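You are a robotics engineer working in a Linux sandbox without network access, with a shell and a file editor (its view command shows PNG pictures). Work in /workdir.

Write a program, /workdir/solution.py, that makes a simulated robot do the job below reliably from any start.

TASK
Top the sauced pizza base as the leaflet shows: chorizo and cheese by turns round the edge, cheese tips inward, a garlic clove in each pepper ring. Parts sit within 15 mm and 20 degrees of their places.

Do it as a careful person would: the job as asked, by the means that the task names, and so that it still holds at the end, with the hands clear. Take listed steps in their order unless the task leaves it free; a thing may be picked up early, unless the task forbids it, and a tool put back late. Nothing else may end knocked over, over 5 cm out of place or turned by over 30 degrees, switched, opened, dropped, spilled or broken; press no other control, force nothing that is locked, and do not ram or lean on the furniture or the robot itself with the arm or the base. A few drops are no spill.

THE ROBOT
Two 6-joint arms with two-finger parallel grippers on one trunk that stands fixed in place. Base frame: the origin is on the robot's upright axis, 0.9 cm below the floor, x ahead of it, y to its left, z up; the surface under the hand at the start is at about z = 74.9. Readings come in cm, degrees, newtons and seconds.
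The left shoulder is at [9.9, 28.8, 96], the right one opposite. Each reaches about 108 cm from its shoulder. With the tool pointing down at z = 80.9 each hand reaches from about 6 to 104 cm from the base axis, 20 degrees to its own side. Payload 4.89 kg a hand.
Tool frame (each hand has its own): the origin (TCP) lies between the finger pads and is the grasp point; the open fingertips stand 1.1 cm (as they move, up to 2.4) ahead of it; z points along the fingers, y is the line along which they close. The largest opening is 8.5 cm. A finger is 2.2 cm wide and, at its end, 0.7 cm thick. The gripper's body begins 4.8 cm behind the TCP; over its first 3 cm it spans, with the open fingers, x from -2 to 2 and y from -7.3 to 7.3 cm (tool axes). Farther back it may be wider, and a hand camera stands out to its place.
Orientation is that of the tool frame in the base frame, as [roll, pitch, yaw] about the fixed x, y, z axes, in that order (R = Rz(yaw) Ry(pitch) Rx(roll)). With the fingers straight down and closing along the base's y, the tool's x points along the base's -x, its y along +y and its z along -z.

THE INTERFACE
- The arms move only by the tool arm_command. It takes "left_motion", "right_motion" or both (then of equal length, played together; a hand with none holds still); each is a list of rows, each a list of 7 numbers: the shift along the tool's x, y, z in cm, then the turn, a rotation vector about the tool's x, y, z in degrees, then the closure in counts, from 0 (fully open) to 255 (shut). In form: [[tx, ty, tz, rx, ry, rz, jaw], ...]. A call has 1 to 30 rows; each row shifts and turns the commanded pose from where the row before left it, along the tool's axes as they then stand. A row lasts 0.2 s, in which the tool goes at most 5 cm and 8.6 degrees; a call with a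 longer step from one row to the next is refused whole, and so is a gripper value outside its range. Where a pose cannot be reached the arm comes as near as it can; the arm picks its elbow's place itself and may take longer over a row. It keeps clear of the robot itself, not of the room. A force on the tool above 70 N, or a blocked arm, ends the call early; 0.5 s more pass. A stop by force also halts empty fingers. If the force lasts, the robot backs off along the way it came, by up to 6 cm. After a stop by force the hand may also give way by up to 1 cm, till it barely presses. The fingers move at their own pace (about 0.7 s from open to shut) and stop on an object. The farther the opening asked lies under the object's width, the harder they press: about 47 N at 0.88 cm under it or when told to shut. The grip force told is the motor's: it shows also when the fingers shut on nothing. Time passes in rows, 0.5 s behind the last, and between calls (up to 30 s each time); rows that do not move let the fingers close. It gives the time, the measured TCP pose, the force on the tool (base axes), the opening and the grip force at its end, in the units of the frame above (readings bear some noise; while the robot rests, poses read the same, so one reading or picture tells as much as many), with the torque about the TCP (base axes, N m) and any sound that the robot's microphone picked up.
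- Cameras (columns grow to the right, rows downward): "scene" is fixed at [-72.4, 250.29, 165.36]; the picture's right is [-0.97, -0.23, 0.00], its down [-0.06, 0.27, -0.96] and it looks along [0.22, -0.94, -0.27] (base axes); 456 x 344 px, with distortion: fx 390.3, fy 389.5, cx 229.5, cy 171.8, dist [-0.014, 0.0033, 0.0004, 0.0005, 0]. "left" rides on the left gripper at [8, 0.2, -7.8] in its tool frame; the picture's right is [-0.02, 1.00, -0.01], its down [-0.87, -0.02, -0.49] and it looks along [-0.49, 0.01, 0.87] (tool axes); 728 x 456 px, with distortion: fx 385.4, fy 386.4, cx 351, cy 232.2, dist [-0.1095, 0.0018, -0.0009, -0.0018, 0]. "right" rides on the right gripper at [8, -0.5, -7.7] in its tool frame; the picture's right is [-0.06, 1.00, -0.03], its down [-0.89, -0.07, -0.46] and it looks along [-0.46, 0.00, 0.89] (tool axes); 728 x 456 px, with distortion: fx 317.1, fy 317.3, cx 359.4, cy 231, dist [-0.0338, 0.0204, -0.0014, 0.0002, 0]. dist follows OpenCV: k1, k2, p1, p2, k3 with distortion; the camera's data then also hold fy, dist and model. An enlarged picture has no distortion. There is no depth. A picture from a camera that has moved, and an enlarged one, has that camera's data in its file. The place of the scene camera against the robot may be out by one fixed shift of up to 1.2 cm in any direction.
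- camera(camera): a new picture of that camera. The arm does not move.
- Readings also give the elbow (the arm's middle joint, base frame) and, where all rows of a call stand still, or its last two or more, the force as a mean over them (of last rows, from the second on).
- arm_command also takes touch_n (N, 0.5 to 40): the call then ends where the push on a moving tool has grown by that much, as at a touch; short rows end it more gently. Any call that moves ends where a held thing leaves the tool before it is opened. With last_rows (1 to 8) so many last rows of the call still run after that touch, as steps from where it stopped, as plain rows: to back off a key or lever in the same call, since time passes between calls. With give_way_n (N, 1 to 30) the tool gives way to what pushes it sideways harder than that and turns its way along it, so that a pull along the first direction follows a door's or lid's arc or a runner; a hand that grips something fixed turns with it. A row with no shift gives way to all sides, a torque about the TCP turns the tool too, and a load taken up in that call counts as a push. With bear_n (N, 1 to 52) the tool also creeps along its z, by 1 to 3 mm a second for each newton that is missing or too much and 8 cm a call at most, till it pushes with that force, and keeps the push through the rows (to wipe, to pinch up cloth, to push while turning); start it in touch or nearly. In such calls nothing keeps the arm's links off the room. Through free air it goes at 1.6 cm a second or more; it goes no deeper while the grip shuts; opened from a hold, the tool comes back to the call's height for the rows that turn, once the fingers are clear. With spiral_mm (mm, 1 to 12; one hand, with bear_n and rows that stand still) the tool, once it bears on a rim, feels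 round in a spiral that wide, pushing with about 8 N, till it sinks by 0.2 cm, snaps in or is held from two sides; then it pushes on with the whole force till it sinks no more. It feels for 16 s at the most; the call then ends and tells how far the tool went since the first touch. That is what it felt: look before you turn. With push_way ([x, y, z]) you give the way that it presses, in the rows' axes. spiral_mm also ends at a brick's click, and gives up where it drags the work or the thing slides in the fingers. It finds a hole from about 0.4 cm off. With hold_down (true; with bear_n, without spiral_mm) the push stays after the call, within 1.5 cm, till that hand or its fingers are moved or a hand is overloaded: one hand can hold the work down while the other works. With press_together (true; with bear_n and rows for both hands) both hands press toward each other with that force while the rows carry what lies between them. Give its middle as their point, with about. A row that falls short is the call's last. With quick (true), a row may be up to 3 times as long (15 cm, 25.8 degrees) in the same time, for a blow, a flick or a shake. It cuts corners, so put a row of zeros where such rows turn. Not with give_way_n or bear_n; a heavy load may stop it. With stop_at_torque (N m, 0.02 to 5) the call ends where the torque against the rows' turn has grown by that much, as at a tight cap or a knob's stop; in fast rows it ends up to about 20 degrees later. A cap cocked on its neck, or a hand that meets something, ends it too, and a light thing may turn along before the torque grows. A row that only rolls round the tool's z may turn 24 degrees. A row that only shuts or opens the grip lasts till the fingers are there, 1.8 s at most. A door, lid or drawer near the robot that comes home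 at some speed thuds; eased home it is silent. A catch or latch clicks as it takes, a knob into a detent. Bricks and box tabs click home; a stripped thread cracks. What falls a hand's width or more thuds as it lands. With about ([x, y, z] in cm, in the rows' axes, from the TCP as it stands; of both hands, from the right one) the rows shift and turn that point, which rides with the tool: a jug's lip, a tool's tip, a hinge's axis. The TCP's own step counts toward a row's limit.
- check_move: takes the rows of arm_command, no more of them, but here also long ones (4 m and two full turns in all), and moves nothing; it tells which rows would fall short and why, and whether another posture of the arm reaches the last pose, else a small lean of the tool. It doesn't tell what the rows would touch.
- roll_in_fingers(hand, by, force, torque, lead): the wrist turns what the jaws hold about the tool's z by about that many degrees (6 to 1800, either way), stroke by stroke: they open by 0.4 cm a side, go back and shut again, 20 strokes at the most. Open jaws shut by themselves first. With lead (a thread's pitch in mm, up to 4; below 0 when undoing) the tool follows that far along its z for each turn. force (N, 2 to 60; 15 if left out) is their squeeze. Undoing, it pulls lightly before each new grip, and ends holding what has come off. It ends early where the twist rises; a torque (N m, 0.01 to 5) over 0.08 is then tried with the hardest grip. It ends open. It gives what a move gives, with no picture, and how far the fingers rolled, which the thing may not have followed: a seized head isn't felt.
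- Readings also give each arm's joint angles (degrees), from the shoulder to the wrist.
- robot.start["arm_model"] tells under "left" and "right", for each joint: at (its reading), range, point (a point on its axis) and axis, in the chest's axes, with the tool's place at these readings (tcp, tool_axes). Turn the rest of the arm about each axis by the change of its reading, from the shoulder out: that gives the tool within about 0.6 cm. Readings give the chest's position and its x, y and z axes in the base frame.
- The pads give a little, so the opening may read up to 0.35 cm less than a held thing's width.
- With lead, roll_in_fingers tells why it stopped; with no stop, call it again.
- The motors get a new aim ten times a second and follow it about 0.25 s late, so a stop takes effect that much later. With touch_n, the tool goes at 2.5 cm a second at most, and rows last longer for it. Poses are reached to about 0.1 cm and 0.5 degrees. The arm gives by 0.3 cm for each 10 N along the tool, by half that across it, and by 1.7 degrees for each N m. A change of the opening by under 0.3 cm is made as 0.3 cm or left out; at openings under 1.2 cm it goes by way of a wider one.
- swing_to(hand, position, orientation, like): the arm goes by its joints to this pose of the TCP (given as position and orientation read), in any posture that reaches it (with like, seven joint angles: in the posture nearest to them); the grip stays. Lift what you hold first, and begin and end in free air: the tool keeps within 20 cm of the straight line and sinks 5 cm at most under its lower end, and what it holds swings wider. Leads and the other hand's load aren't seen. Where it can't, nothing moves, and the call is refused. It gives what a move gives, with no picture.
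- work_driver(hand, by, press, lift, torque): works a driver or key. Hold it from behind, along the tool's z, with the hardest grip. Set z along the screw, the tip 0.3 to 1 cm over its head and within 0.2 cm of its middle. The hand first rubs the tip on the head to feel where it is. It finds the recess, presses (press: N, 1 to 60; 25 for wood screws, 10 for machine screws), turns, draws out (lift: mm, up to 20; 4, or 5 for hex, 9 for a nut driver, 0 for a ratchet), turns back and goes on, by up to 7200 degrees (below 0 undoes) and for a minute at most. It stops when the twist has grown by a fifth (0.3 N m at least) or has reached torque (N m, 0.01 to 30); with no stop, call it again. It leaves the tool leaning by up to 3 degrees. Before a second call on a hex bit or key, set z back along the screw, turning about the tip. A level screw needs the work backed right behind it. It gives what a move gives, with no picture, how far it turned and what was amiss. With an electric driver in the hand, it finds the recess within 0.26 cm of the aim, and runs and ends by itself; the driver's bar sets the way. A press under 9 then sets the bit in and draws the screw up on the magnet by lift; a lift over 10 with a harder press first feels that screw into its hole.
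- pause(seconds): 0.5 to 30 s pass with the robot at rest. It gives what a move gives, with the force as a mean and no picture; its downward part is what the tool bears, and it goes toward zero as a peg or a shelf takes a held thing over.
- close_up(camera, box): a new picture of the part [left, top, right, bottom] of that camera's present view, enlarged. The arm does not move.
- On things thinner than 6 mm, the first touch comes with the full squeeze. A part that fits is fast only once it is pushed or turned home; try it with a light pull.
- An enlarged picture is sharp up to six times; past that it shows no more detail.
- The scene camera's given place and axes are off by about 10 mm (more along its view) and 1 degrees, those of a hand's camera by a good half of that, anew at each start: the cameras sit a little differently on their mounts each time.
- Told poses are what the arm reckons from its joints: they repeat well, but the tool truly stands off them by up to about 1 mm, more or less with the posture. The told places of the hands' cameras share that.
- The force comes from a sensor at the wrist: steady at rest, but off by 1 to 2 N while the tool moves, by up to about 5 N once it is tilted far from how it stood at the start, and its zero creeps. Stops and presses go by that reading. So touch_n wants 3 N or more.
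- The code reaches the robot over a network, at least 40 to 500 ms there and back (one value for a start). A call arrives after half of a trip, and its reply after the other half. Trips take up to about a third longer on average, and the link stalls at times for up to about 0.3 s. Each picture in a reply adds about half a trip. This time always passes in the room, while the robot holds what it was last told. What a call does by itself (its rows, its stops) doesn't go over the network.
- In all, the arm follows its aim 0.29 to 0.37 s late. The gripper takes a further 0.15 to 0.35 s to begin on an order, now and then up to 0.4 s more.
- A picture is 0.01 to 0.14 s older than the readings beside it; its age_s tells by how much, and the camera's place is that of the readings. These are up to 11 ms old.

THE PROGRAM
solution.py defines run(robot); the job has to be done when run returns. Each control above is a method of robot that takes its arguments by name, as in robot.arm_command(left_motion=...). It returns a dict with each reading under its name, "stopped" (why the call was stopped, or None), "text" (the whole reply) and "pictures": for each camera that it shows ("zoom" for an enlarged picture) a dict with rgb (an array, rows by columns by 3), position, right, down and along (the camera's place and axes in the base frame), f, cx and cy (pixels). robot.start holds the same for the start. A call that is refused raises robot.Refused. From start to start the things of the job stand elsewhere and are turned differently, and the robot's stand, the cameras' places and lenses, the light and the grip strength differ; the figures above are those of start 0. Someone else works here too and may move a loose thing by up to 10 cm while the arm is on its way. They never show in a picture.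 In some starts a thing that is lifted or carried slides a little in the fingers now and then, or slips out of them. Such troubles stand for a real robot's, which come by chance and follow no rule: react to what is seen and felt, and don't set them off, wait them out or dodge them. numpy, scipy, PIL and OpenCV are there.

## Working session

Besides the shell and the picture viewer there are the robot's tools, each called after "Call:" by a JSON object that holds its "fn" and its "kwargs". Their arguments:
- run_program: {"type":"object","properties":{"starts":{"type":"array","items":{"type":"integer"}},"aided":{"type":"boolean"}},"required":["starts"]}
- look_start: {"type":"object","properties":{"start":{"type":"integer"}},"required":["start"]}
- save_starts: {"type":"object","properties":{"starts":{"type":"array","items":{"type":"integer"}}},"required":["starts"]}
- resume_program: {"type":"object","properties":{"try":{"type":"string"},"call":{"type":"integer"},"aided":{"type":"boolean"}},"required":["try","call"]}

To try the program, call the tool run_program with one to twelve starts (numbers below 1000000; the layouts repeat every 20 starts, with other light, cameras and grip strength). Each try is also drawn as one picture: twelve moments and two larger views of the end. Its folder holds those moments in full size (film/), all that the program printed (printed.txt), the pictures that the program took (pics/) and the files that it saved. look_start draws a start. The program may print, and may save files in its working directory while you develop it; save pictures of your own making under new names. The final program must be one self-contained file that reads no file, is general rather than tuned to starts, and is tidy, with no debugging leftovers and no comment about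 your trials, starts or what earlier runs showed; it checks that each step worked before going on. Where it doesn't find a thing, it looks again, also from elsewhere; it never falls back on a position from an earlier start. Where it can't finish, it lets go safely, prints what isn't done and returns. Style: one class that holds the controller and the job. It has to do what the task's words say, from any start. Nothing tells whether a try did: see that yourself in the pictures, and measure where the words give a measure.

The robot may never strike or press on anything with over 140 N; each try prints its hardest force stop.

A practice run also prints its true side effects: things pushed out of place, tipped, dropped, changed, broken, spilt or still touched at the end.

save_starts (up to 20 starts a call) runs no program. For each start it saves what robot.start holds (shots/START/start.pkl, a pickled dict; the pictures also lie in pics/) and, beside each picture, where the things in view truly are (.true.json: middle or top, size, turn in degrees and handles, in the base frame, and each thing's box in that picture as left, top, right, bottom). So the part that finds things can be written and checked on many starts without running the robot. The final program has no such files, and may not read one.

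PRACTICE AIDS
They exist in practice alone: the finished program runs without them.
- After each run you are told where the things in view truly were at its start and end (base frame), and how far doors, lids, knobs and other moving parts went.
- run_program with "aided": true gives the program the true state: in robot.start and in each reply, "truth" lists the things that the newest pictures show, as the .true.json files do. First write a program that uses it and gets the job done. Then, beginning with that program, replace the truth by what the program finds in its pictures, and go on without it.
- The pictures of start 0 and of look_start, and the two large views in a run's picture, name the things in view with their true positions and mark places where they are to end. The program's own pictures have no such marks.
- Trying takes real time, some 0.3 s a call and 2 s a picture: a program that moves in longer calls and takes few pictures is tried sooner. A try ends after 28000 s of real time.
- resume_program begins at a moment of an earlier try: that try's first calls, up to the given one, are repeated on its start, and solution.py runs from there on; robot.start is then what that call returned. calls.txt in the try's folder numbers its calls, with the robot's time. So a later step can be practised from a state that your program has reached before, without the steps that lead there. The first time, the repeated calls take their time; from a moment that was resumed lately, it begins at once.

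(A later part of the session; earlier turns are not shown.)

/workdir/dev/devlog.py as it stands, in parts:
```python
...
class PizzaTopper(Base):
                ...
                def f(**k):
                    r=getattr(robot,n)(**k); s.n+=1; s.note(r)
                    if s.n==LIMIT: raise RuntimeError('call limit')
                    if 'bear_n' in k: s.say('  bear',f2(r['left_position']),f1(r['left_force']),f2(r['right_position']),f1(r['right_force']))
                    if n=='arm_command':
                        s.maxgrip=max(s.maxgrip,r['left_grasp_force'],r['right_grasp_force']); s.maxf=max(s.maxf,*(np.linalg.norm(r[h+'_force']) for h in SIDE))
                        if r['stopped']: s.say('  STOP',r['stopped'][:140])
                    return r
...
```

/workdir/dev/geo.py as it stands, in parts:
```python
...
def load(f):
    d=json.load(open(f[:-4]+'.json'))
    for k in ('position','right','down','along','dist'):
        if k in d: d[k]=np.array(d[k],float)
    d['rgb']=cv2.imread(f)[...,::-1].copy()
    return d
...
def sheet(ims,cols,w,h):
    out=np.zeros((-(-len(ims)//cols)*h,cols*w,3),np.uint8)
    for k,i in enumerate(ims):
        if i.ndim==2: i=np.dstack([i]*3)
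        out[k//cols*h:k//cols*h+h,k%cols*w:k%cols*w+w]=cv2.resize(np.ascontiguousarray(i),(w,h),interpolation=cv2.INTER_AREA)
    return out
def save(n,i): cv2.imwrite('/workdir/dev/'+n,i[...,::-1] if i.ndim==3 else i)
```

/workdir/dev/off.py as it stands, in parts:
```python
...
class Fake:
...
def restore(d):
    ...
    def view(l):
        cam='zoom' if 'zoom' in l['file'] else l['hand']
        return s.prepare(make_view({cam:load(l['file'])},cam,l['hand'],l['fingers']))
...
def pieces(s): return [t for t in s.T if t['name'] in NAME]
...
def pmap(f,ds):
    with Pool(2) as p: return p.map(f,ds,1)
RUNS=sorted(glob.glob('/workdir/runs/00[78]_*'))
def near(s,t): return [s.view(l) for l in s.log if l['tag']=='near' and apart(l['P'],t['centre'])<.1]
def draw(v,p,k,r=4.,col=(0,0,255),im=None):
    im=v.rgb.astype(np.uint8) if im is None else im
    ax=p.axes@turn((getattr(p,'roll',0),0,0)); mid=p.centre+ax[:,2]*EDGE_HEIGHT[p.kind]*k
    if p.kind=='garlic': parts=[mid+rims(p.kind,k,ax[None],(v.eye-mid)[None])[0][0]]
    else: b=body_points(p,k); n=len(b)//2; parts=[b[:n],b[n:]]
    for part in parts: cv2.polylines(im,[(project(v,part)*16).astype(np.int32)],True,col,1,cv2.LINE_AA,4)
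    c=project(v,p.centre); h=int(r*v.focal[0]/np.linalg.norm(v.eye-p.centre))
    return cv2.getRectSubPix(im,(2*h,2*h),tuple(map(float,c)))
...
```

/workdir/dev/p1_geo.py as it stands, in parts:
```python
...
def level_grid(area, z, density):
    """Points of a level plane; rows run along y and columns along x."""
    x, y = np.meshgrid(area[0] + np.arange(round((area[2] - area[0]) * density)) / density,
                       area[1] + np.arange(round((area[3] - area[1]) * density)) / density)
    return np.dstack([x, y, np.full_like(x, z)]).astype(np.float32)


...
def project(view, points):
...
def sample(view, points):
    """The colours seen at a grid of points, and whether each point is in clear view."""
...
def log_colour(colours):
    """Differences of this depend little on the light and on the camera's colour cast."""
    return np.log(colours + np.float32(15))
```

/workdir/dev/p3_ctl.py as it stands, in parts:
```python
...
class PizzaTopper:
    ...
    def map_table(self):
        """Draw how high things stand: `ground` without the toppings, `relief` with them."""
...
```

```bash
cd /workdir/runs; cat > /workdir/dev/lg.sh <<'E'
# usage: lg.sh run from to [width]
awk -F'[][/]' -v a=$2 -v b=$3 '$2>=a && $2<=b' /workdir/runs/$1/log.txt | sed 's/  */ /g' | cut -c1-${4:-190} | head -${5:-60}
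E
sh ../dev/lg.sh 018_start1 155 270
```

```text
[156/68] PIZZA (77.95 -4.52 74.86) -22.5 k 0.992 table 73.60
[156/68] fit level 2 green ring (82.1 -6.1 75.3) d (0.00 0.00 0.00) yaw -110 (-5) tilt 0 score 0.68 true-me (-0.05 -0.08 -0.01) yaw 3 tilt 0
[156/68] fit level 2 yellow ring (79.7 -0.4 75.3) d (0.08 0.03 0.00) yaw 69 (-0) tilt 0 score 0.72 true-me (-0.12 -0.15 -0.01) yaw -2 tilt 0
[156/68] fit level 2 green ring (74.0 -2.8 75.3) d (0.01 -0.02 0.00) yaw -123 (-2) tilt 0 score 0.68 true-me (-0.07 -0.11 -0.01) yaw 2 tilt 0
[156/68] fit level 2 yellow ring (76.4 -8.4 75.3) d (-0.06 0.14 0.00) yaw 72 (0) tilt 0 score 0.71 true-me (-0.05 -0.08 -0.01) yaw -1 tilt 0
[160/70] fit thorough 2 garlic (91.6 37.4 74.6) d (0.01 -0.02 0.43) yaw 92 (2) tilt 9 score 0.34 roll 87 true-me (-0.00 0.00 -0.33) yaw -1 tilt 83
[160/70] fit thorough 2 garlic (92.7 32.5 74.2) d (0.00 0.05 0.00) yaw 6 (-0) tilt 0 score 0.38 roll 6 true-me (-0.15 -0.21 0.00) yaw -3 tilt 0
[160/70] PLAN garlic left to 0.0 cost 34 grasp 9 dir 90 w 1.47 rooms 0.65 0.45 leans 30 30 t 0.1
[162/71] fit level 1 garlic (92.9 32.6 74.2) d (0.22 0.11 0.00) yaw 163 (158) tilt 0 score 0.23 roll 99 true-me (-0.37 -0.32 0.00) yaw -160 tilt 0
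[162/71] !! doubt garlic
[166/73] fit thorough 2 garlic (91.6 37.5 74.4) d (0.02 0.09 -0.20) yaw 92 (-0) tilt 16 score 0.37 roll 90 true-me (-0.02 -0.09 -0.13) yaw -1 tilt 83
[166/73] fit thorough 2 garlic (92.7 32.5 74.2) d (0.01 0.03 0.00) yaw 5 (-0) tilt 0 score 0.37 roll -0 true-me (-0.16 -0.24 0.00) yaw -2 tilt 0
[166/73] PLAN garlic left to 0.0 cost 34 grasp 9 dir 90 w 1.47 rooms 0.65 0.45 leans 30 30 t 0.1
[170/73] gap ask 1.30 got 1.44 F 6.2
[171/73] holds True F 6.2
[172/73] holds True F 5.9
[178/75] fit level 1 garlic (82.0 -5.8 75.5) d (-0.08 0.27 0.00) yaw 150 (172) tilt 0 score 0.67 roll -174 
[182/77] fit thorough 2 garlic (82.1 -5.9 75.5) d (0.08 -0.04 0.00) yaw -22 (-172) tilt 0 score 0.70 roll -31 
[186/79] fit thorough 2 garlic (91.7 37.5 74.2) d (0.03 0.03 -0.23) yaw 92 (-0) tilt 0 score 0.34 roll 85 true-me (-0.05 -0.11 0.10) yaw -1 tilt 83
[186/79] !! roll False
[186/79] PLAN garlic left to REST cost 153 grasp 72 dir 0 w 2.56 rooms 0.45 1.30 leans 15 15 t 1.7
[188/80] fit level 1 garlic (92.0 37.5 74.2) d (0.39 0.02 0.00) yaw 81 (-11) tilt 0 score 0.36 roll -130 true-me (-0.44 -0.13 0.10) yaw 10 tilt 83
[191/81] fit level 1 garlic (91.5 37.5 74.2) d (-0.13 0.03 0.00) yaw 64 (-28) tilt 0 score 0.22 roll -146 true-me (0.08 -0.14 0.10) yaw 27 tilt 83
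[191/81] !! doubt garlic
[196/83] fit thorough 2 garlic (91.6 37.5 74.2) d (-0.02 -0.01 0.00) yaw 91 (-1) tilt 0 score 0.34 roll 80 true-me (-0.04 -0.11 0.10) yaw -0 tilt 83
[196/83] !! roll False
[196/83] PLAN garlic left to REST cost 166 grasp 72 dir 0 w 2.56 rooms 0.30 1.30 leans 15 15 t 1.9
[200/83] gap ask 2.39 got 2.48 F 2.9
[201/83] holds True F 3.6
[202/83] holds True F 3.8
[207/84] fit level 1 garlic (54.1 -24.3 74.2) d (0.16 -0.52 0.00) yaw -16 (-16) tilt 0 score 0.20 roll 48 true-me (-0.10 0.34 0.10) yaw 15 tilt 83
[212/86] fit thorough 2 garlic (54.0 -23.8 74.8) d (0.10 0.07 0.57) yaw -8 (-8) tilt 3 score 0.25 roll -100 true-me (-0.03 -0.25 -0.47) yaw 7 tilt 83
[212/86] !! notthere garlic (53.9 -23.8 74.2)
[216/88] fit thorough 2 cheese (91.7 -26.0 75.2) d (0.03 0.02 0.00) yaw -137 (0) tilt 0 score 0.60 true-me (-0.02 -0.03 0.15) yaw 1 tilt 0
[216/88] fit thorough 2 garlic (89.1 -19.6 74.2) d (0.02 -0.09 0.00) yaw -178 (0) tilt 0 score 0.32 roll -72 true-me (-0.04 -0.03 0.00) yaw -7 tilt 0
[219/88] bear (42.09 54.08 105.85) (0.0 -0.6 0.2) (89.14 -19.94 77.49) (0.1 -1.2 1.4)
[220/88] bear (42.08 54.08 105.86) (-0.1 -0.5 -0.1) (89.10 -18.46 77.19) (-0.7 -2.2 3.9)
[221/88] !! roll True
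[225/90] fit thorough 2 garlic (89.2 -19.6 74.2) d (0.04 -0.83 0.00) yaw 179 (-2) tilt 0 score 0.35 roll -66 true-me (-0.06 0.11 0.00) yaw -4 tilt 0
[225/90] !! roll False
[225/90] PLAN garlic right to REST cost 66 grasp 0 dir 90 w 1.47 rooms 0.65 1.30 leans 0 0 t 1.2
[227/91] fit level 1 garlic (89.2 -19.5 74.2) d (0.02 0.14 0.00) yaw -179 (1) tilt 0 score 0.40 roll -39 true-me (-0.07 -0.03 0.00) yaw -6 tilt 0
[230/92] fit level 1 garlic (89.2 -19.5 74.2) d (0.01 0.08 0.00) yaw -175 (5) tilt 0 score 0.42 roll -68 true-me (-0.06 0.03 0.00) yaw -10 tilt 0
[231/92] gap ask 1.30 got 1.44 F 7.0
[232/92] holds True F 6.4
[233/92] holds True F 6.3
[234/92] STOP stopped in row 10 (right hand): the force on the tool changed by as much as was asked; the commanded pose now lies on the row's line, as far
[234/92] lower left 1.55 (0.0 -0.3 1.7)
[234/92] !! touch
[239/93] fit level 1 garlic (54.0 -23.9 74.2) d (0.07 -0.13 0.00) yaw -2 (178) tilt 0 score 0.33 roll -48 true-me (-0.01 -0.15 0.10) yaw 0 tilt 83
[243/95] fit thorough 2 garlic (53.8 -23.9 74.8) d (-0.21 0.07 0.56) yaw 0 (2) tilt 2 score 0.30 roll 92 true-me (0.20 -0.23 -0.46) yaw -2 tilt 83
[247/97] fit thorough 2 garlic (54.0 -23.8 74.5) d (0.20 0.06 -0.21) yaw 4 (4) tilt 2 score 0.31 roll -71 true-me (0.00 -0.29 -0.25) yaw -6 tilt 83
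[249/97] lower left -0.13 (0.0 -1.6 2.0)
[250/97] bear (42.08 54.08 105.85) (-0.5 0.0 0.0) (54.07 -23.42 77.56) (0.7 -1.0 4.0)
[251/97] bear (42.09 54.07 105.85) (-0.5 -0.2 -0.1) (54.10 -24.95 77.44) (0.3 -1.6 2.9)
[252/97] !! roll True
[256/99] fit thorough 2 garlic (53.6 -24.1 74.2) d (-0.43 0.53 -0.35) yaw 171 (166) tilt 0 score 0.29 roll 101 true-me (0.27 -0.04 0.10) yaw -174 tilt 83
[256/99] !! notthere garlic (54.1 -24.6 74.5)
[260/101] fit thorough 2 cheese (105.7 -32.6 74.0) d (0.03 -0.10 0.00) yaw -18 (0) tilt 0 score 0.57 true-me (-0.06 0.05 0.05) yaw 0 tilt 0
[260/101] fit thorough 2 garlic (98.6 -38.0 74.2) d (0.03 -0.22 0.00) yaw 48 (8) tilt 0 score 0.34 roll 14 
```

```bash
cd /workdir/dev; cat > t23.py <<'E'
from off import *
# usage: run:i,j,k ...
ims=[]
for a in sys.argv[1:]:
    run,idx=a.split(':'); s=restore('/workdir/runs/'+run)
    for i in map(int,idx.split(',')):
        p=[f[3] for f in s.fits if i in f[1]][-1]; r=2.2 if p.kind=='garlic' else 4
        v=s.view(s.log[i]); 
        im=cv2.resize(draw(v,p,s.pizza.scale,r),(260,260),interpolation=cv2.INTER_CUBIC)
        cv2.putText(im,'%s %d s%.2f r%.0f'%(run[9:],i,p.score,p.roll),(2,14),0,.5,(255,255,0)); ims.append(im)
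save('t.png',sheet(ims,6,260,260))
E
python3 t23.py 018_start1:68,69,70,77,78,84,85,86,87,88,89,90,91,74,75,76,99,100; for n in 2 4 5 7 13 16 19; do echo $n $(grep "fit thorough 2 garlic" ../runs/018_start$n/log.txt | grep true-me | sed 's/.*score \([0-9.]*\) roll \([-0-9]*\).*tilt \([0-9]*\)$/\1:\2:\3/' | head -14); done
```

```text
2 0.48:-1:0 0.51:7:0 0.48:2:0 0.49:3:0 0.48:5:0 0.42:5:0 0.47:-2:0 0.38:6:0 0.44:14:0
4 0.68:3:0 0.71:-0:0 0.69:6:0 0.62:4:0 0.59:-2:0 0.57:3:0 0.67:8:0 0.59:3:0 0.58:9:0 0.56:-0:0
5 0.49:-1:0 0.67:10:0 0.42:0:0 0.48:-3:0 0.40:9:0 0.31:5:0 0.34:8:0 0.28:-59:0 0.30:-11:0 0.30:-7:0 0.71:-0:0 0.72:-5:0 0.64:1:0 0.64:5:0
7 0.70:2:0 0.54:5:0 0.33:17:0 0.35:-1:0 0.33:-10:0 0.38:1:0 0.27:-6:0 0.26:-62:0 0.26:7:0 0.25:-60:0 0.26:8:0 0.27:-14:0 0.28:-7:0 0.25:-0:0
13 0.64:5:0 0.60:-37:0 0.60:1:0 0.64:1:0 0.65:1:0 0.51:-2:0 0.53:-5:0 0.50:-1:0 0.51:6:0 0.49:1:0 0.53:-5:0 0.51:6:0 0.52:1:0
16 0.72:0:0 0.73:1:0 0.72:-0:0 0.73:-3:0 0.71:5:0 0.73:1:0 0.72:2:0 0.72:-2:0 0.59:7:0 0.47:-8:0 0.46:-4:0 0.46:-5:0 0.46:-0:0 0.45:-0:0
19 0.56:0:0 0.53:5:0 0.53:0:0 0.53:0:0 0.57:4:0 0.56:5:0 0.55:2:0 0.51:2:0 0.57:0:0 0.54:6:0Traceback (most recent call last):
  File "/workdir/dev/t23.py", line 5, in <module>
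    run,idx=a.split(':'); s=restore('/workdir/runs/'+run)
                            ~~~~~~~^^^^^^^^^^^^^^^^^^^^^^
  File "/workdir/dev/off.py", line 16, in restore
    assert len(fs)==len(s.log),(len(fs),len(s.log))
           ^^^^^^^^^^^^^^^^^^^
AssertionError: (393, 392)
```

View /workdir/dev/t.png

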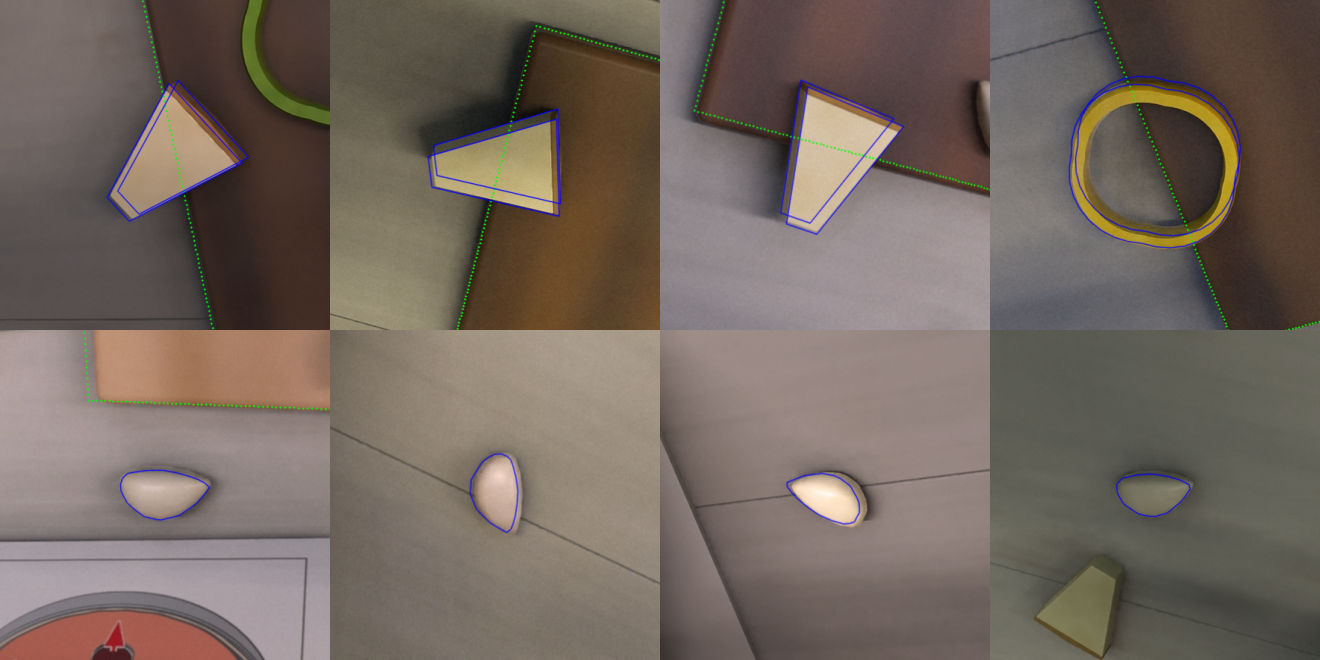

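```bash
cd /workdir/dev; sed -i 's/assert len(fs)==len(s.log),/assert 0<=len(fs)-len(s.log)<2,/' off.py; python3 t23.py 018_start1:68,69,70,77,78,84,85,86,87,88,89,90,91,74,75,76,99,100 && echo ok
```

```text
ok
```

View /workdir/dev/t.png

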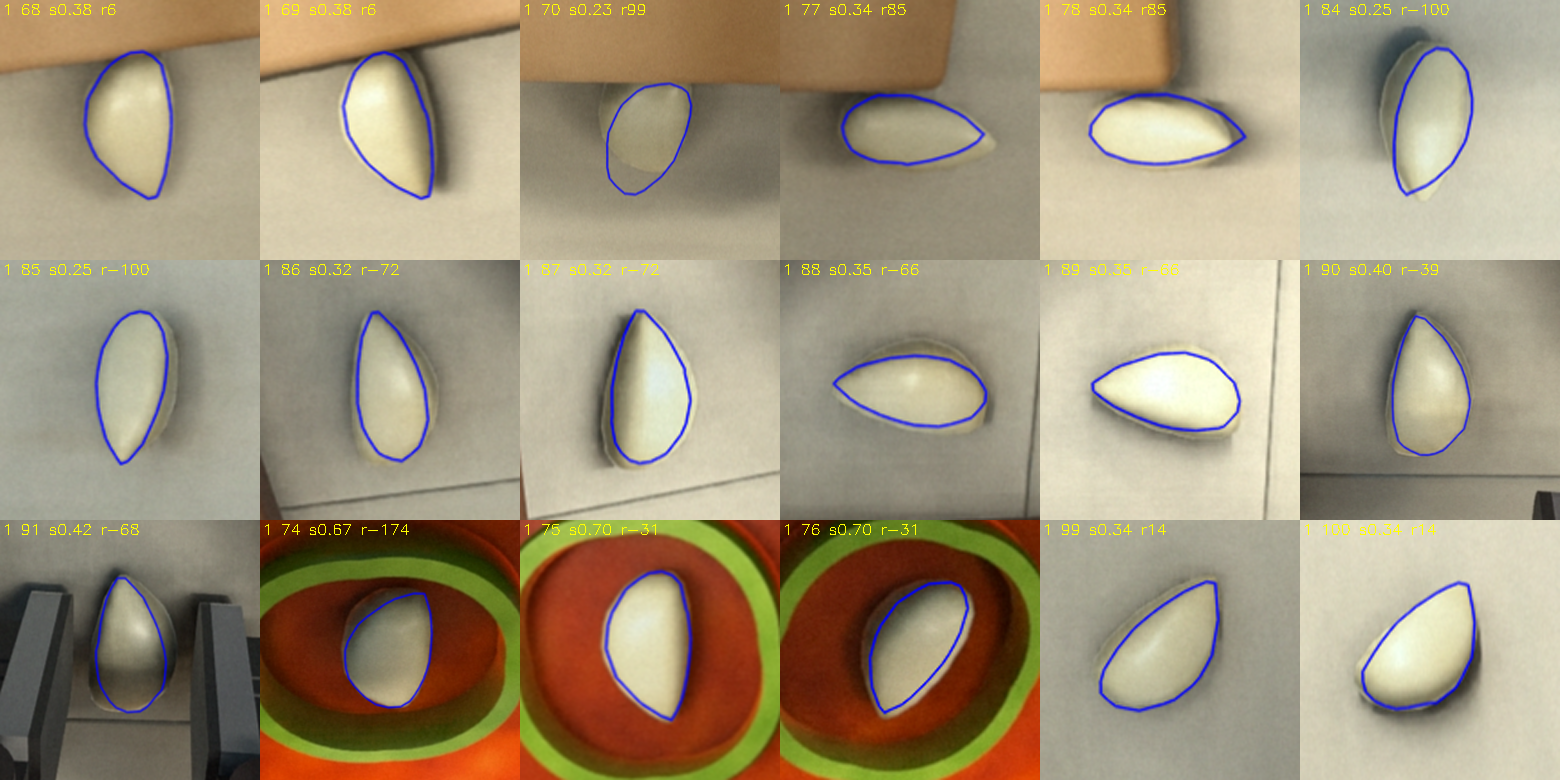

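```bash
cd /workdir/dev; cat > gset.py <<'E'
"garlic test set -> gset.pkl"
from off import *
def pack(v):
    v.rgb=v.rgb.astype(np.uint8); return v
def one(d):
    s=restore(d); out=[]; s.boards=s.boards[:2]; s.loose=[]; s.places=[]; s.map_table(); seen={}
    env=(s.pizza,s.ground)
    if not hasattr(s,'fits') or not s.fits:
        for t in pieces(s):
            if 'garlic' in t['name'] and len(near(s,t))>1:
                out.append(dict(run=d[14:],idx=0,search='thorough',t=t,g=SimpleNamespace(kind='garlic',centre=np.array(t['centre'])+(.2,-.2,0),axes=np.eye(3)),views=[pack(v) for v in near(s,t)]))
        return d[14:],env,out
    for g,idx,search,p in s.fits:
        if g.kind!='garlic': continue
        T=[t for t in s.log[idx[-1]]['truth'] if 'garlic' in t['name'] and np.linalg.norm(t['centre']-g.centre)<1]
        t=T[0] if T else None
        key=(search,len(idx),round(g.centre[0]/2),round(g.centre[1]/2),round(g.centre[2]/2))
        seen[key]=seen.get(key,0)+1
        if seen[key]>(1 if len(idx)==2 and search=='level' or not t else 3): continue
        out.append(dict(run=d[14:],idx=idx[0],search=search,t=t,g=SimpleNamespace(kind='garlic',centre=g.centre,axes=g.axes),old=p.score,views=[pack(s.view(s.log[i])) for i in idx]))
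    return d[14:],env,out
R=pmap(one,RUNS+sorted(glob.glob('/workdir/runs/009*')+glob.glob('/workdir/runs/018*')))
env={r:e for r,e,_ in R}; C=sum([o for _,_,o in R],[])
pickle.dump((env,C),open('/tmp/gset.pkl','wb'))
import collections
print(collections.Counter((c['search'],len(c['views']),c['t'] and c['t']['tilt']>20) for c in C))
E
python3 gset.py; ls -la /tmp/gset.pkl; free -g | head -2
```

```text
Counter({('thorough', 2, False): 171, ('level', 1, False): 145, ('thorough', 2, None): 70, ('level', 2, False): 39, ('thorough', 2, True): 12, ('level', 1, None): 7, ('level', 1, True): 4, ('level', 2, None): 1})
-rw-r--r-- 1 agent agent 1168219614 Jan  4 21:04 /tmp/gset.pkl
               total        used        free      shared  buff/cache   available
Mem:               3           0           2           0           1           3
```

```bash
cd /workdir/runs; sh ../dev/lg.sh 018_start2 200 320 170 36; echo; sh ../dev/lg.sh 018_start7 138 175 170 24
```

```text
[201/83] fit level 1 garlic (68.6 -9.7 75.2) d (0.09 0.01 0.00) yaw -13 (-0) tilt 0 score 0.75 roll -1 true-me (-0.12 -0.01 0.00) yaw -1 tilt 0
[206/85] fit thorough 2 garlic (92.0 -36.6 73.9) d (-0.10 -0.12 0.00) yaw 132 (-1) tilt 0 score 0.49 roll 3 true-me (0.15 0.11 0.05) yaw -0 tilt 0
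[206/85] PLAN garlic right to REST cost 120 grasp 30 dir 75 w 1.51 rooms 0.30 1.30 leans 0 0 t 1.7
[208/86] fit level 1 garlic (91.9 -36.6 73.9) d (-0.01 0.05 0.00) yaw 132 (-0) tilt 0 score 0.42 roll -23 true-me (0.16 0.06 0.05) yaw -0 tilt 0
[211/87] fit level 1 garlic (92.1 -37.1 73.9) d (0.13 -0.45 0.00) yaw -51 (177) tilt 0 score 0.41 roll 95 true-me (0.01 0.56 0.05) yaw -177 tilt 0
[211/87] !! doubt garlic
[216/89] fit thorough 2 garlic (92.0 -36.5 73.9) d (0.00 0.07 0.00) yaw 133 (1) tilt 0 score 0.48 roll 5 true-me (0.14 0.05 0.05) yaw -1 tilt 0
[216/89] PLAN garlic right to REST cost 137 grasp 59 dir 0 w 2.55 rooms 0.90 0.90 leans 30 30 t 1.6
[220/89] gap ask 2.38 got 2.55 F 10.6
[221/89] holds True F 11.1
[222/89] holds True F 10.9
[227/90] fit level 1 garlic (39.4 -8.4 73.9) d (0.11 0.12 0.00) yaw 125 (5) tilt 0 score 0.27 roll 1 true-me (-0.02 -0.10 0.05) yaw -6 tilt 0
[231/92] fit thorough 2 garlic (39.4 -8.5 73.9) d (-0.04 -0.05 0.00) yaw 120 (-5) tilt 0 score 0.42 roll 5 true-me (0.02 -0.05 0.05) yaw -1 tilt 0
[236/94] fit thorough 2 cheese (77.0 11.7 75.1) d (-0.01 0.04 0.01) yaw 11 (-0) tilt 66 score 0.16 
[236/94] fit thorough 2 garlic (80.1 8.0 73.9) d (0.06 -0.02 0.00) yaw 102 (-3) tilt 0 score 0.47 roll -2 true-me (-0.06 -0.02 0.05) yaw 1 tilt 0
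[236/94] PLAN garlic left to 180.0 cost 37 grasp 9 dir 90 w 1.46 rooms 0.65 0.45 leans 30 30 t 0.2
[240/94] gap ask 1.29 got 1.43 F 6.7
[241/94] holds True F 7.0
[242/94] holds True F 7.6
[248/96] fit level 1 garlic (60.1 -7.6 75.2) d (0.13 -0.05 0.00) yaw 170 (3) tilt 0 score 0.69 roll -16 true-me (-0.11 0.03 0.00) yaw -1 tilt 0
[253/98] fit thorough 2 garlic (39.4 -8.4 73.9) d (0.04 0.03 0.00) yaw 119 (-1) tilt 0 score 0.38 roll 6 true-me (-0.02 -0.08 0.05) yaw 0 tilt 0
[253/98] PLAN garlic right to 90.0 cost 28 grasp 0 dir 90 w 1.46 rooms 1.30 0.30 leans 0 0 t 0.1
[255/99] fit level 1 garlic (39.2 -8.5 73.9) d (-0.18 -0.05 0.00) yaw 120 (1) tilt 0 score 0.42 roll -23 true-me (0.16 -0.03 0.05) yaw -1 tilt 0
[258/100] fit level 1 garlic (39.5 -8.9 73.9) d (0.08 -0.49 0.00) yaw -67 (174) tilt 0 score 0.38 roll 103 true-me (-0.10 0.41 0.05) yaw -174 tilt 0
[258/100] !! doubt garlic
[263/102] fit thorough 2 garlic (39.3 -8.5 73.9) d (-0.08 -0.05 0.00) yaw 120 (2) tilt 0 score 0.44 roll 14 true-me (0.06 -0.03 0.05) yaw -1 tilt 0
[263/102] PLAN garlic right to 90.0 cost 28 grasp 0 dir 90 w 1.46 rooms 1.30 0.30 leans 0 0 t 0.1
[268/102] STOP stopped in row 1 (right hand): the held thing left the tool; the commanded pose is now the measured one
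[268/102] holds True F 13.8
[269/102] STOP stopped in row 7 (right hand): the held thing left the tool; the commanded pose is now the measured one
[270/103] fit level 1 garlic (55.2 -7.9 79.7) d (-1.03 -2.08 0.00) yaw 49 (-43) tilt 1 score 0.00 roll -163 
[270/103] holds False F 0.2
[270/103] !! lost garlic (56.3 -6.0 81.7)
[270/103] !! search
[303/119] STOCK che(61,-28)0.72 cho(82,21)0.71 che(71,-50)0.69 che(32,-36)0.68 che(43,-32)0.67 che(41,-20)0.67 che(64,-56)0.65 cho(78,36)0.64 cho(78,16)0.61 cho(62,15)0.5
[307/121] fit thorough 2 garlic (25.2 62.1 73.9) d (-1.00 -0.39 -0.00) yaw -38 (-147) tilt 0 score 0.00 roll 78 

[138/60] fit thorough 2 garlic (62.1 46.7 74.3) d (-0.37 0.68 0.00) yaw 145 (44) tilt 0 score 0.18 roll -96 
[138/60] fit thorough 2 green ring (61.2 45.5 74.6) d (-0.04 0.16 -0.03) yaw -3 (-1) tilt 9 score 0.52 true-me (0.02 0.08 0.20) yaw -0 tilt 14
[138/60] PLAN green ring left to 270.0 cost 10 grasp 2 dir 135 w 2.17 rooms 0.90 0.90 leans 19 15 t 0.1
[140/61] fit level 1 green ring (61.3 45.7 74.6) d (0.11 0.19 0.00) yaw -4 (-1) tilt 9 score 0.46 true-me (-0.09 -0.11 0.20) yaw 1 tilt 14
[142/62] fit level 1 green ring (61.2 45.4 74.6) d (0.05 -0.11 0.00) yaw -0 (3) tilt 9 score 0.37 true-me (-0.03 0.19 0.20) yaw -3 tilt 14
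[145/63] fit level 1 green ring (60.3 45.1 79.1) d (-0.94 -0.42 0.00) yaw 20 (23) tilt 9 score 0.13 true-me (1.02 -0.38 -4.22) yaw -20 tilt 17
[145/63] holds False F 0.1
[145/63] !! lost green ring (61.4 46.2 81.4)
[146/63] STOP stopped in row 20 (left hand): the force on the tool changed by as much as was asked; the commanded pose now lies on the row's line, as far 
[146/63] lower left 0.39 (-0.3 -0.1 0.2)
[146/63] !! touch
[153/65] fit thorough 2 garlic (62.7 45.3 74.3) d (0.57 -1.41 0.00) yaw 126 (-19) tilt 0 score 0.19 roll 1 
[153/65] fit thorough 2 green ring (61.5 44.4 74.8) d (0.35 -1.11 0.19) yaw 3 (6) tilt 14 score 0.51 true-me (-0.03 0.09 0.22) yaw -5 tilt 19
[153/65] PLAN green ring left to 270.0 cost 14 grasp 2 dir 45 w 2.17 rooms 0.90 0.90 leans 28 15 t 0.1
[155/66] fit level 1 green ring (61.7 44.2 74.8) d (0.17 -0.24 0.00) yaw 2 (-0) tilt 14 score 0.38 true-me (-0.19 0.32 0.22) yaw -4 tilt 19
[157/67] fit level 1 green ring (61.3 44.7 74.8) d (-0.26 0.28 0.00) yaw 71 (-22) tilt 14 score 0.22 true-me (0.23 -0.20 0.22) yaw 17 tilt 19
[157/67] !! doubt green ring
[162/69] fit thorough 2 garlic (62.8 45.3 74.3) d (0.09 -0.05 0.00) yaw 127 (1) tilt 0 score 0.17 roll 2 
[162/69] fit thorough 2 green ring (61.5 44.5 75.0) d (-0.01 0.08 0.17) yaw -3 (-6) tilt 21 score 0.50 true-me (-0.02 0.00 0.04) yaw 1 tilt 19
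[162/69] PLAN green ring left to 270.0 cost 8 grasp 2 dir 45 w 2.17 rooms 1.30 0.90 leans 12 15 t 0.0
[167/70] fit level 1 green ring (61.7 44.3 79.5) d (0.23 -0.23 0.00) yaw 92 (6) tilt 21 score 0.33 true-me (0.10 -0.17 -0.20) yaw -5 tilt 22
[167/70] holds True F 0.0
[169/71] fit level 1 green ring (65.2 -7.3 79.8) d (-0.80 0.57 0.00) yaw -12 (-36) tilt 0 score 0.00 
[169/71] holds False F 0.2
```

```bash
cd /workdir/dev; cat > t24.py <<'E'
from off import *
env,C=pickle.load(open('/tmp/gset.pkl','rb'))
print({v.rgb.shape for c in C for v in c['views']})
for c in C:
    for v in c['views']:
        m=project(v,c['g'].centre); h=4.2*v.focal[0]/np.linalg.norm(v.eye-c['g'].centre)
        a=np.clip(m-h,0,np.array(v.rgb.shape[1::-1])-8).astype(int); b=np.maximum(m+h,a+8).astype(int)
        v.rgb=v.rgb[a[1]:b[1],a[0]:b[0]].copy(); v.clear=v.clear[a[1]:b[1],a[0]:b[0]].copy(); v.centre=v.centre-a
pickle.dump((env,C),open('/tmp/gset2.pkl','wb'))
E
python3 t24.py | cut -c1-200; mv /tmp/gset2.pkl /tmp/gset.pkl; ls -la /tmp/gset.pkl; python3 - <<'E'
import pickle
for n in (2,7):
    D=pickle.load(open(f'/workdir/runs/018_start{n}/data.pkl','rb'))
    print(D['pizza'].centre,D['pizza'].scale,[(t['centre'],t['tilt'],t['seen']) for t in D['T'] if 'garlic' in t['name']])
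E
cd ../runs; sh ../dev/lg.sh 018_start7 169 215 170 14; echo; sh ../dev/lg.sh 018_start5 326 335 170 8;  sh ../dev/lg.sh 018_start5 552 581 170 80 | grep -v "level 2 ch"
```

```text
{(453, 728, 3)}
-rw-r--r-- 1 agent agent 476578458 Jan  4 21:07 /tmp/gset.pkl
[64.31280129 -8.74128506 74.60620511] 0.9866183051767988 [([91.9, 23.3, 74.0], 0, 0), ([80.0, 8.0, 74.0], 0, 0), ([85.4, -35.0, 74.0], 0, 0), ([92.1, -36.5, 74.0], 0, 26), ([85.4, -35.0, 78.5], 0, 75), ([63.2, -12.8, 79.7], 0, 75), ([63.2, -12.8, 75.2], 0, 76), ([91.8, 23.3, 78.5], 0, 81), ([68.5, -9.8, 79.6], 1, 81), ([68.5, -9.7, 75.2], 0, 82), ([92.0, -36.5, 78.5], 0, 89), ([39.3, -8.6, 78.4], 0, 89), ([39.4, -8.5, 74.0], 0, 89), ([80.1, 8.0, 78.4], 0, 94), ([59.9, -7.5, 79.8], 1, 94), ([60.0, -7.6, 75.2], 0, 95), ([49.7, -5.4, 74.0], 95, 102)]
[64.10661399 -3.96486079 74.95985098] 0.9756124516640606 [([88.4, 26.0, 74.3], 0, 0), ([71.6, -32.9, 75.5], 0, 0), ([73.0, 28.1, 75.5], 0, 2), ([88.6, -29.0, 74.3], 0, 20), ([71.6, -32.9, 80.0], 0, 101), ([68.2, -2.6, 80.0], 1, 101), ([68.0, -2.5, 75.5], 0, 102), ([73.0, 28.2, 80.0], 0, 107), ([62.5, -0.1, 80.0], 0, 107), ([62.4, -0.1, 75.6], 0, 108), ([88.6, -29.0, 78.9], 0, 119), ([60.2, -5.8, 80.1], 0, 119), ([60.2, -5.8, 75.6], 0, 120), ([88.4, 26.0, 78.8], 0, 123), ([43.1, -17.7, 78.7], 1, 123), ([43.1, -17.7, 74.4], 0, 123)]
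[169/71] fit level 1 green ring (65.2 -7.3 79.8) d (-0.80 0.57 0.00) yaw -12 (-36) tilt 0 score 0.00 
[169/71] holds False F 0.2
[169/71] !! lost green ring (66.5 -8.1 82.2)
[169/71] !! search
[202/87] STOCK gre(66,2)0.61 cho(87,37)0.79 che(48,-35)0.76 cho(51,44)0.76 che(49,-42)0.76 cho(35,7)0.73 gar(72,-33)0.72 cho(65,21)0.71 che(61,-26)0.67 cho(43,7)0.67 cho(
[206/89] fit thorough 2 green ring (65.9 2.4 75.8) d (0.02 0.10 0.15) yaw 21 (0) tilt 14 score 0.61 true-me (-0.01 -0.08 0.07) yaw -0 tilt 12
[206/89] PLAN green ring right to 270.0 cost 8 grasp 2 dir 45 w 2.17 rooms 1.30 1.30 leans 14 15 t 0.1
[208/90] fit level 1 green ring (65.9 2.4 75.8) d (0.03 0.01 0.00) yaw 106 (-5) tilt 14 score 0.56 true-me (-0.04 -0.08 0.07) yaw 5 tilt 12
[210/91] fit level 1 green ring (65.7 2.6 75.8) d (-0.19 0.20 0.00) yaw 26 (5) tilt 14 score 0.29 true-me (0.18 -0.27 0.07) yaw -5 tilt 12
[213/92] fit level 1 green ring (65.9 2.5 80.3) d (-0.02 0.07 0.00) yaw 14 (-7) tilt 14 score 0.26 true-me (0.05 -0.07 0.10) yaw 3 tilt 13
[213/92] holds True F 0.0
[215/93] fit level 1 green ring (65.8 -7.6 79.9) d (-0.01 0.36 0.00) yaw -174 (-18) tilt 0 score 0.32 true-me (0.07 -0.49 0.03) yaw 12 tilt 4
[215/93] holds True F 0.0

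[329/132] fit thorough 2 garlic (71.1 -4.0 75.2) d (-0.02 0.07 0.00) yaw -81 (1) tilt 0 score 0.71 roll -0 true-me (-0.06 0.02 -0.04) yaw -1 tilt 0
[329/132] !! off garlic
[333/134] fit thorough 2 chorizo (69.4 48.2 73.7) d (0.08 0.09 0.00) yaw 20 (6) tilt 0 score 0.63 true-me (-0.01 0.10 0.07) yaw 7 tilt 0
[333/134] PLAN chorizo left to 300.0 cost 1 grasp 0 dir 90 w 3.76 rooms 1.30 1.30 leans 0 0 t 1.5
[335/135] fit level 1 chorizo (69.4 48.3 73.7) d (-0.02 0.08 0.00) yaw 30 (-6) tilt 0 score 0.70 true-me (0.01 0.02 0.07) yaw -3 tilt 0
[552/213] holds True F 6.0
[553/213] holds True F 5.9
[559/215] fit level 1 cheese (72.1 -9.8 75.1) d (-0.15 -0.03 0.00) yaw -78 (0) tilt 0 score 0.78 true-me (-0.03 0.03 0.01) yaw -0 tilt 0
[559/215] INSPECT
[563/217] PIZZA (70.27 0.30 74.63) 12.0 k 1.028 table 73.32
[563/217] fit level 2 green ring (74.8 1.2 75.1) d (-0.02 0.02 0.00) yaw -85 (2) tilt 0 score 0.63 true-me (0.00 0.02 0.01) yaw -2 tilt 0
[563/217] fit level 2 garlic (74.7 1.2 75.2) d (-0.04 0.02 0.00) yaw 12 (-2) tilt 0 score 0.73 roll 2 true-me (-0.00 0.04 -0.04) yaw -0 tilt 0
[563/217] fit level 2 yellow ring (69.3 4.6 75.1) d (-0.01 -0.17 0.00) yaw 3 (-0) tilt 0 score 0.67 
[563/217] fit level 2 garlic (69.3 4.7 75.2) d (-0.04 0.02 0.00) yaw 103 (1) tilt 0 score 0.73 roll 0 
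[563/217] fit level 2 green ring (65.8 -0.6 75.1) d (-0.03 -0.00 0.00) yaw -166 (3) tilt 0 score 0.61 
[563/217] fit level 2 garlic (65.9 -0.6 75.2) d (-0.06 0.03 0.00) yaw -168 (-2) tilt 0 score 0.69 roll 4 
[563/217] fit level 2 yellow ring (70.5 -4.3 75.1) d (-0.04 0.02 0.00) yaw -89 (-1) tilt 0 score 0.66 true-me (-0.04 0.02 0.01) yaw 1 tilt 0
[567/219] fit thorough 2 garlic (71.2 -4.1 75.2) d (0.13 -0.06 0.00) yaw -83 (-2) tilt 0 score 0.72 roll -5 true-me (-0.09 0.09 -0.04) yaw 1 tilt 0
[567/219] PLAN garlic right to 270.0 cost 223 grasp 0 dir 90 w 1.52 rooms 0.15 0.30 leans 0 0 t 2.4
[569/220] fit level 1 garlic (71.2 -4.0 75.2) d (-0.04 0.12 0.00) yaw -83 (-0) tilt 0 score 0.64 roll -10 true-me (-0.06 -0.03 -0.04) yaw 1 tilt 0
[571/220] STOP stopped in row 17 (right hand): the force on the tool changed by as much as was asked; the commanded pose now lies on the row's line, as far
[571/220] lower left 0.66 (-0.6 0.5 1.4)
[571/220] !! touch
[576/222] fit thorough 2 garlic (71.1 -4.1 75.2) d (-0.05 -0.01 0.00) yaw -82 (1) tilt 0 score 0.64 roll 1 true-me (-0.04 0.09 -0.04) yaw -0 tilt 0
[576/222] PLAN garlic right to 270.0 cost 263 grasp 0 dir 90 w 1.52 rooms 0.15 0.30 leans 0 0 t 2.6
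[578/223] fit level 1 garlic (71.2 -4.0 75.2) d (0.01 0.13 0.00) yaw -84 (-2) tilt 0 score 0.63 roll -5 true-me (-0.05 -0.04 -0.04) yaw 2 tilt 0
[580/223] STOP stopped in row 17 (right hand): the force on the tool changed by as much as was asked; the commanded pose now lies on the row's line, as far
[580/223] lower left 0.65 (-0.3 0.8 1.3)
[580/223] !! touch
```

```bash
cd /workdir/dev; cat > gx.py <<'E'
from off import *
env,C=pickle.load(open('/tmp/gset.pkl','rb'))
def unpack(v): return SimpleNamespace(**{**vars(v),'rgb':v.rgb.astype(np.float32)})
P=dict(s=.028,t=.10,even=1.,eps=3.,N=16,dens=36,cap=0.5)
@lru_cache(None)
def kernels(s,t,N):
    h=int(2.3*t)+1; y,x=np.mgrid[-h:h+1,-h:h+1]; out=[]
    for a in np.arange(N)*np.pi/N:
        u,w=(x*np.cos(a)+y*np.sin(a))/s,(y*np.cos(a)-x*np.sin(a))/t; g=np.exp(-w*w/2)
        pair=[]
        for f in (lambda u:u*np.exp(-u*u/2)/1.,lambda u:np.exp(-u*u/2)):
            a1,a2=f(u)*g,f(u/2)*g
            m=u if not pair else 1
            k=a1/(a1*m).sum()-a2/(a2*m).sum(); pair.append(np.float32(k/np.linalg.norm(k)))
        out.append(pair)
    return out
def energy(view,centre,P=P,reach=2.6):
    d=P['dens']; area=np.r_[centre[:2]-reach,centre[:2]+reach]
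    col,clear=sample(view,level_grid(area,centre[2],d)); g=log_colour(col)@np.float32([.2,.5,.3])
    E=np.array([np.hypot(cv2.filter2D(g,-1,o),P['even']*cv2.filter2D(g,-1,e)) for o,e in kernels(P['s']*d,P['t']*d,P['N'])])
    return col,clear,E,area
if __name__=='__main__':
    ims=[[],[]]
    for run,idx,k in (('018_start1',86,0),('018_start1',86,1),('018_start1',70,0),('018_start1',84,0),('018_start7',124,0),('018_start7',124,1),('018_start2',99,0)):
        c=[c for c in C if c['run']==run and c['idx']==idx][0]
        col,clear,E,_=energy(unpack(c['views'][k]),c['g'].centre)
        R=E**2/(E**2+(P['eps']*np.median(E))**2+(2*E.mean(0))**2)
        print(np.median(E))
        ims[0].append(col.astype(np.uint8)); ims[1].append(np.dstack([R.max(0)*300]*3).clip(0,255).astype(np.uint8))
    save('t.png',sheet(ims[0]+ims[1],7,225,225))
E
python3 gx.py
```

```text
0.027624605
0.021926235
0.024498653
0.018339481
0.0142345065
0.015407907
0.03862364
```

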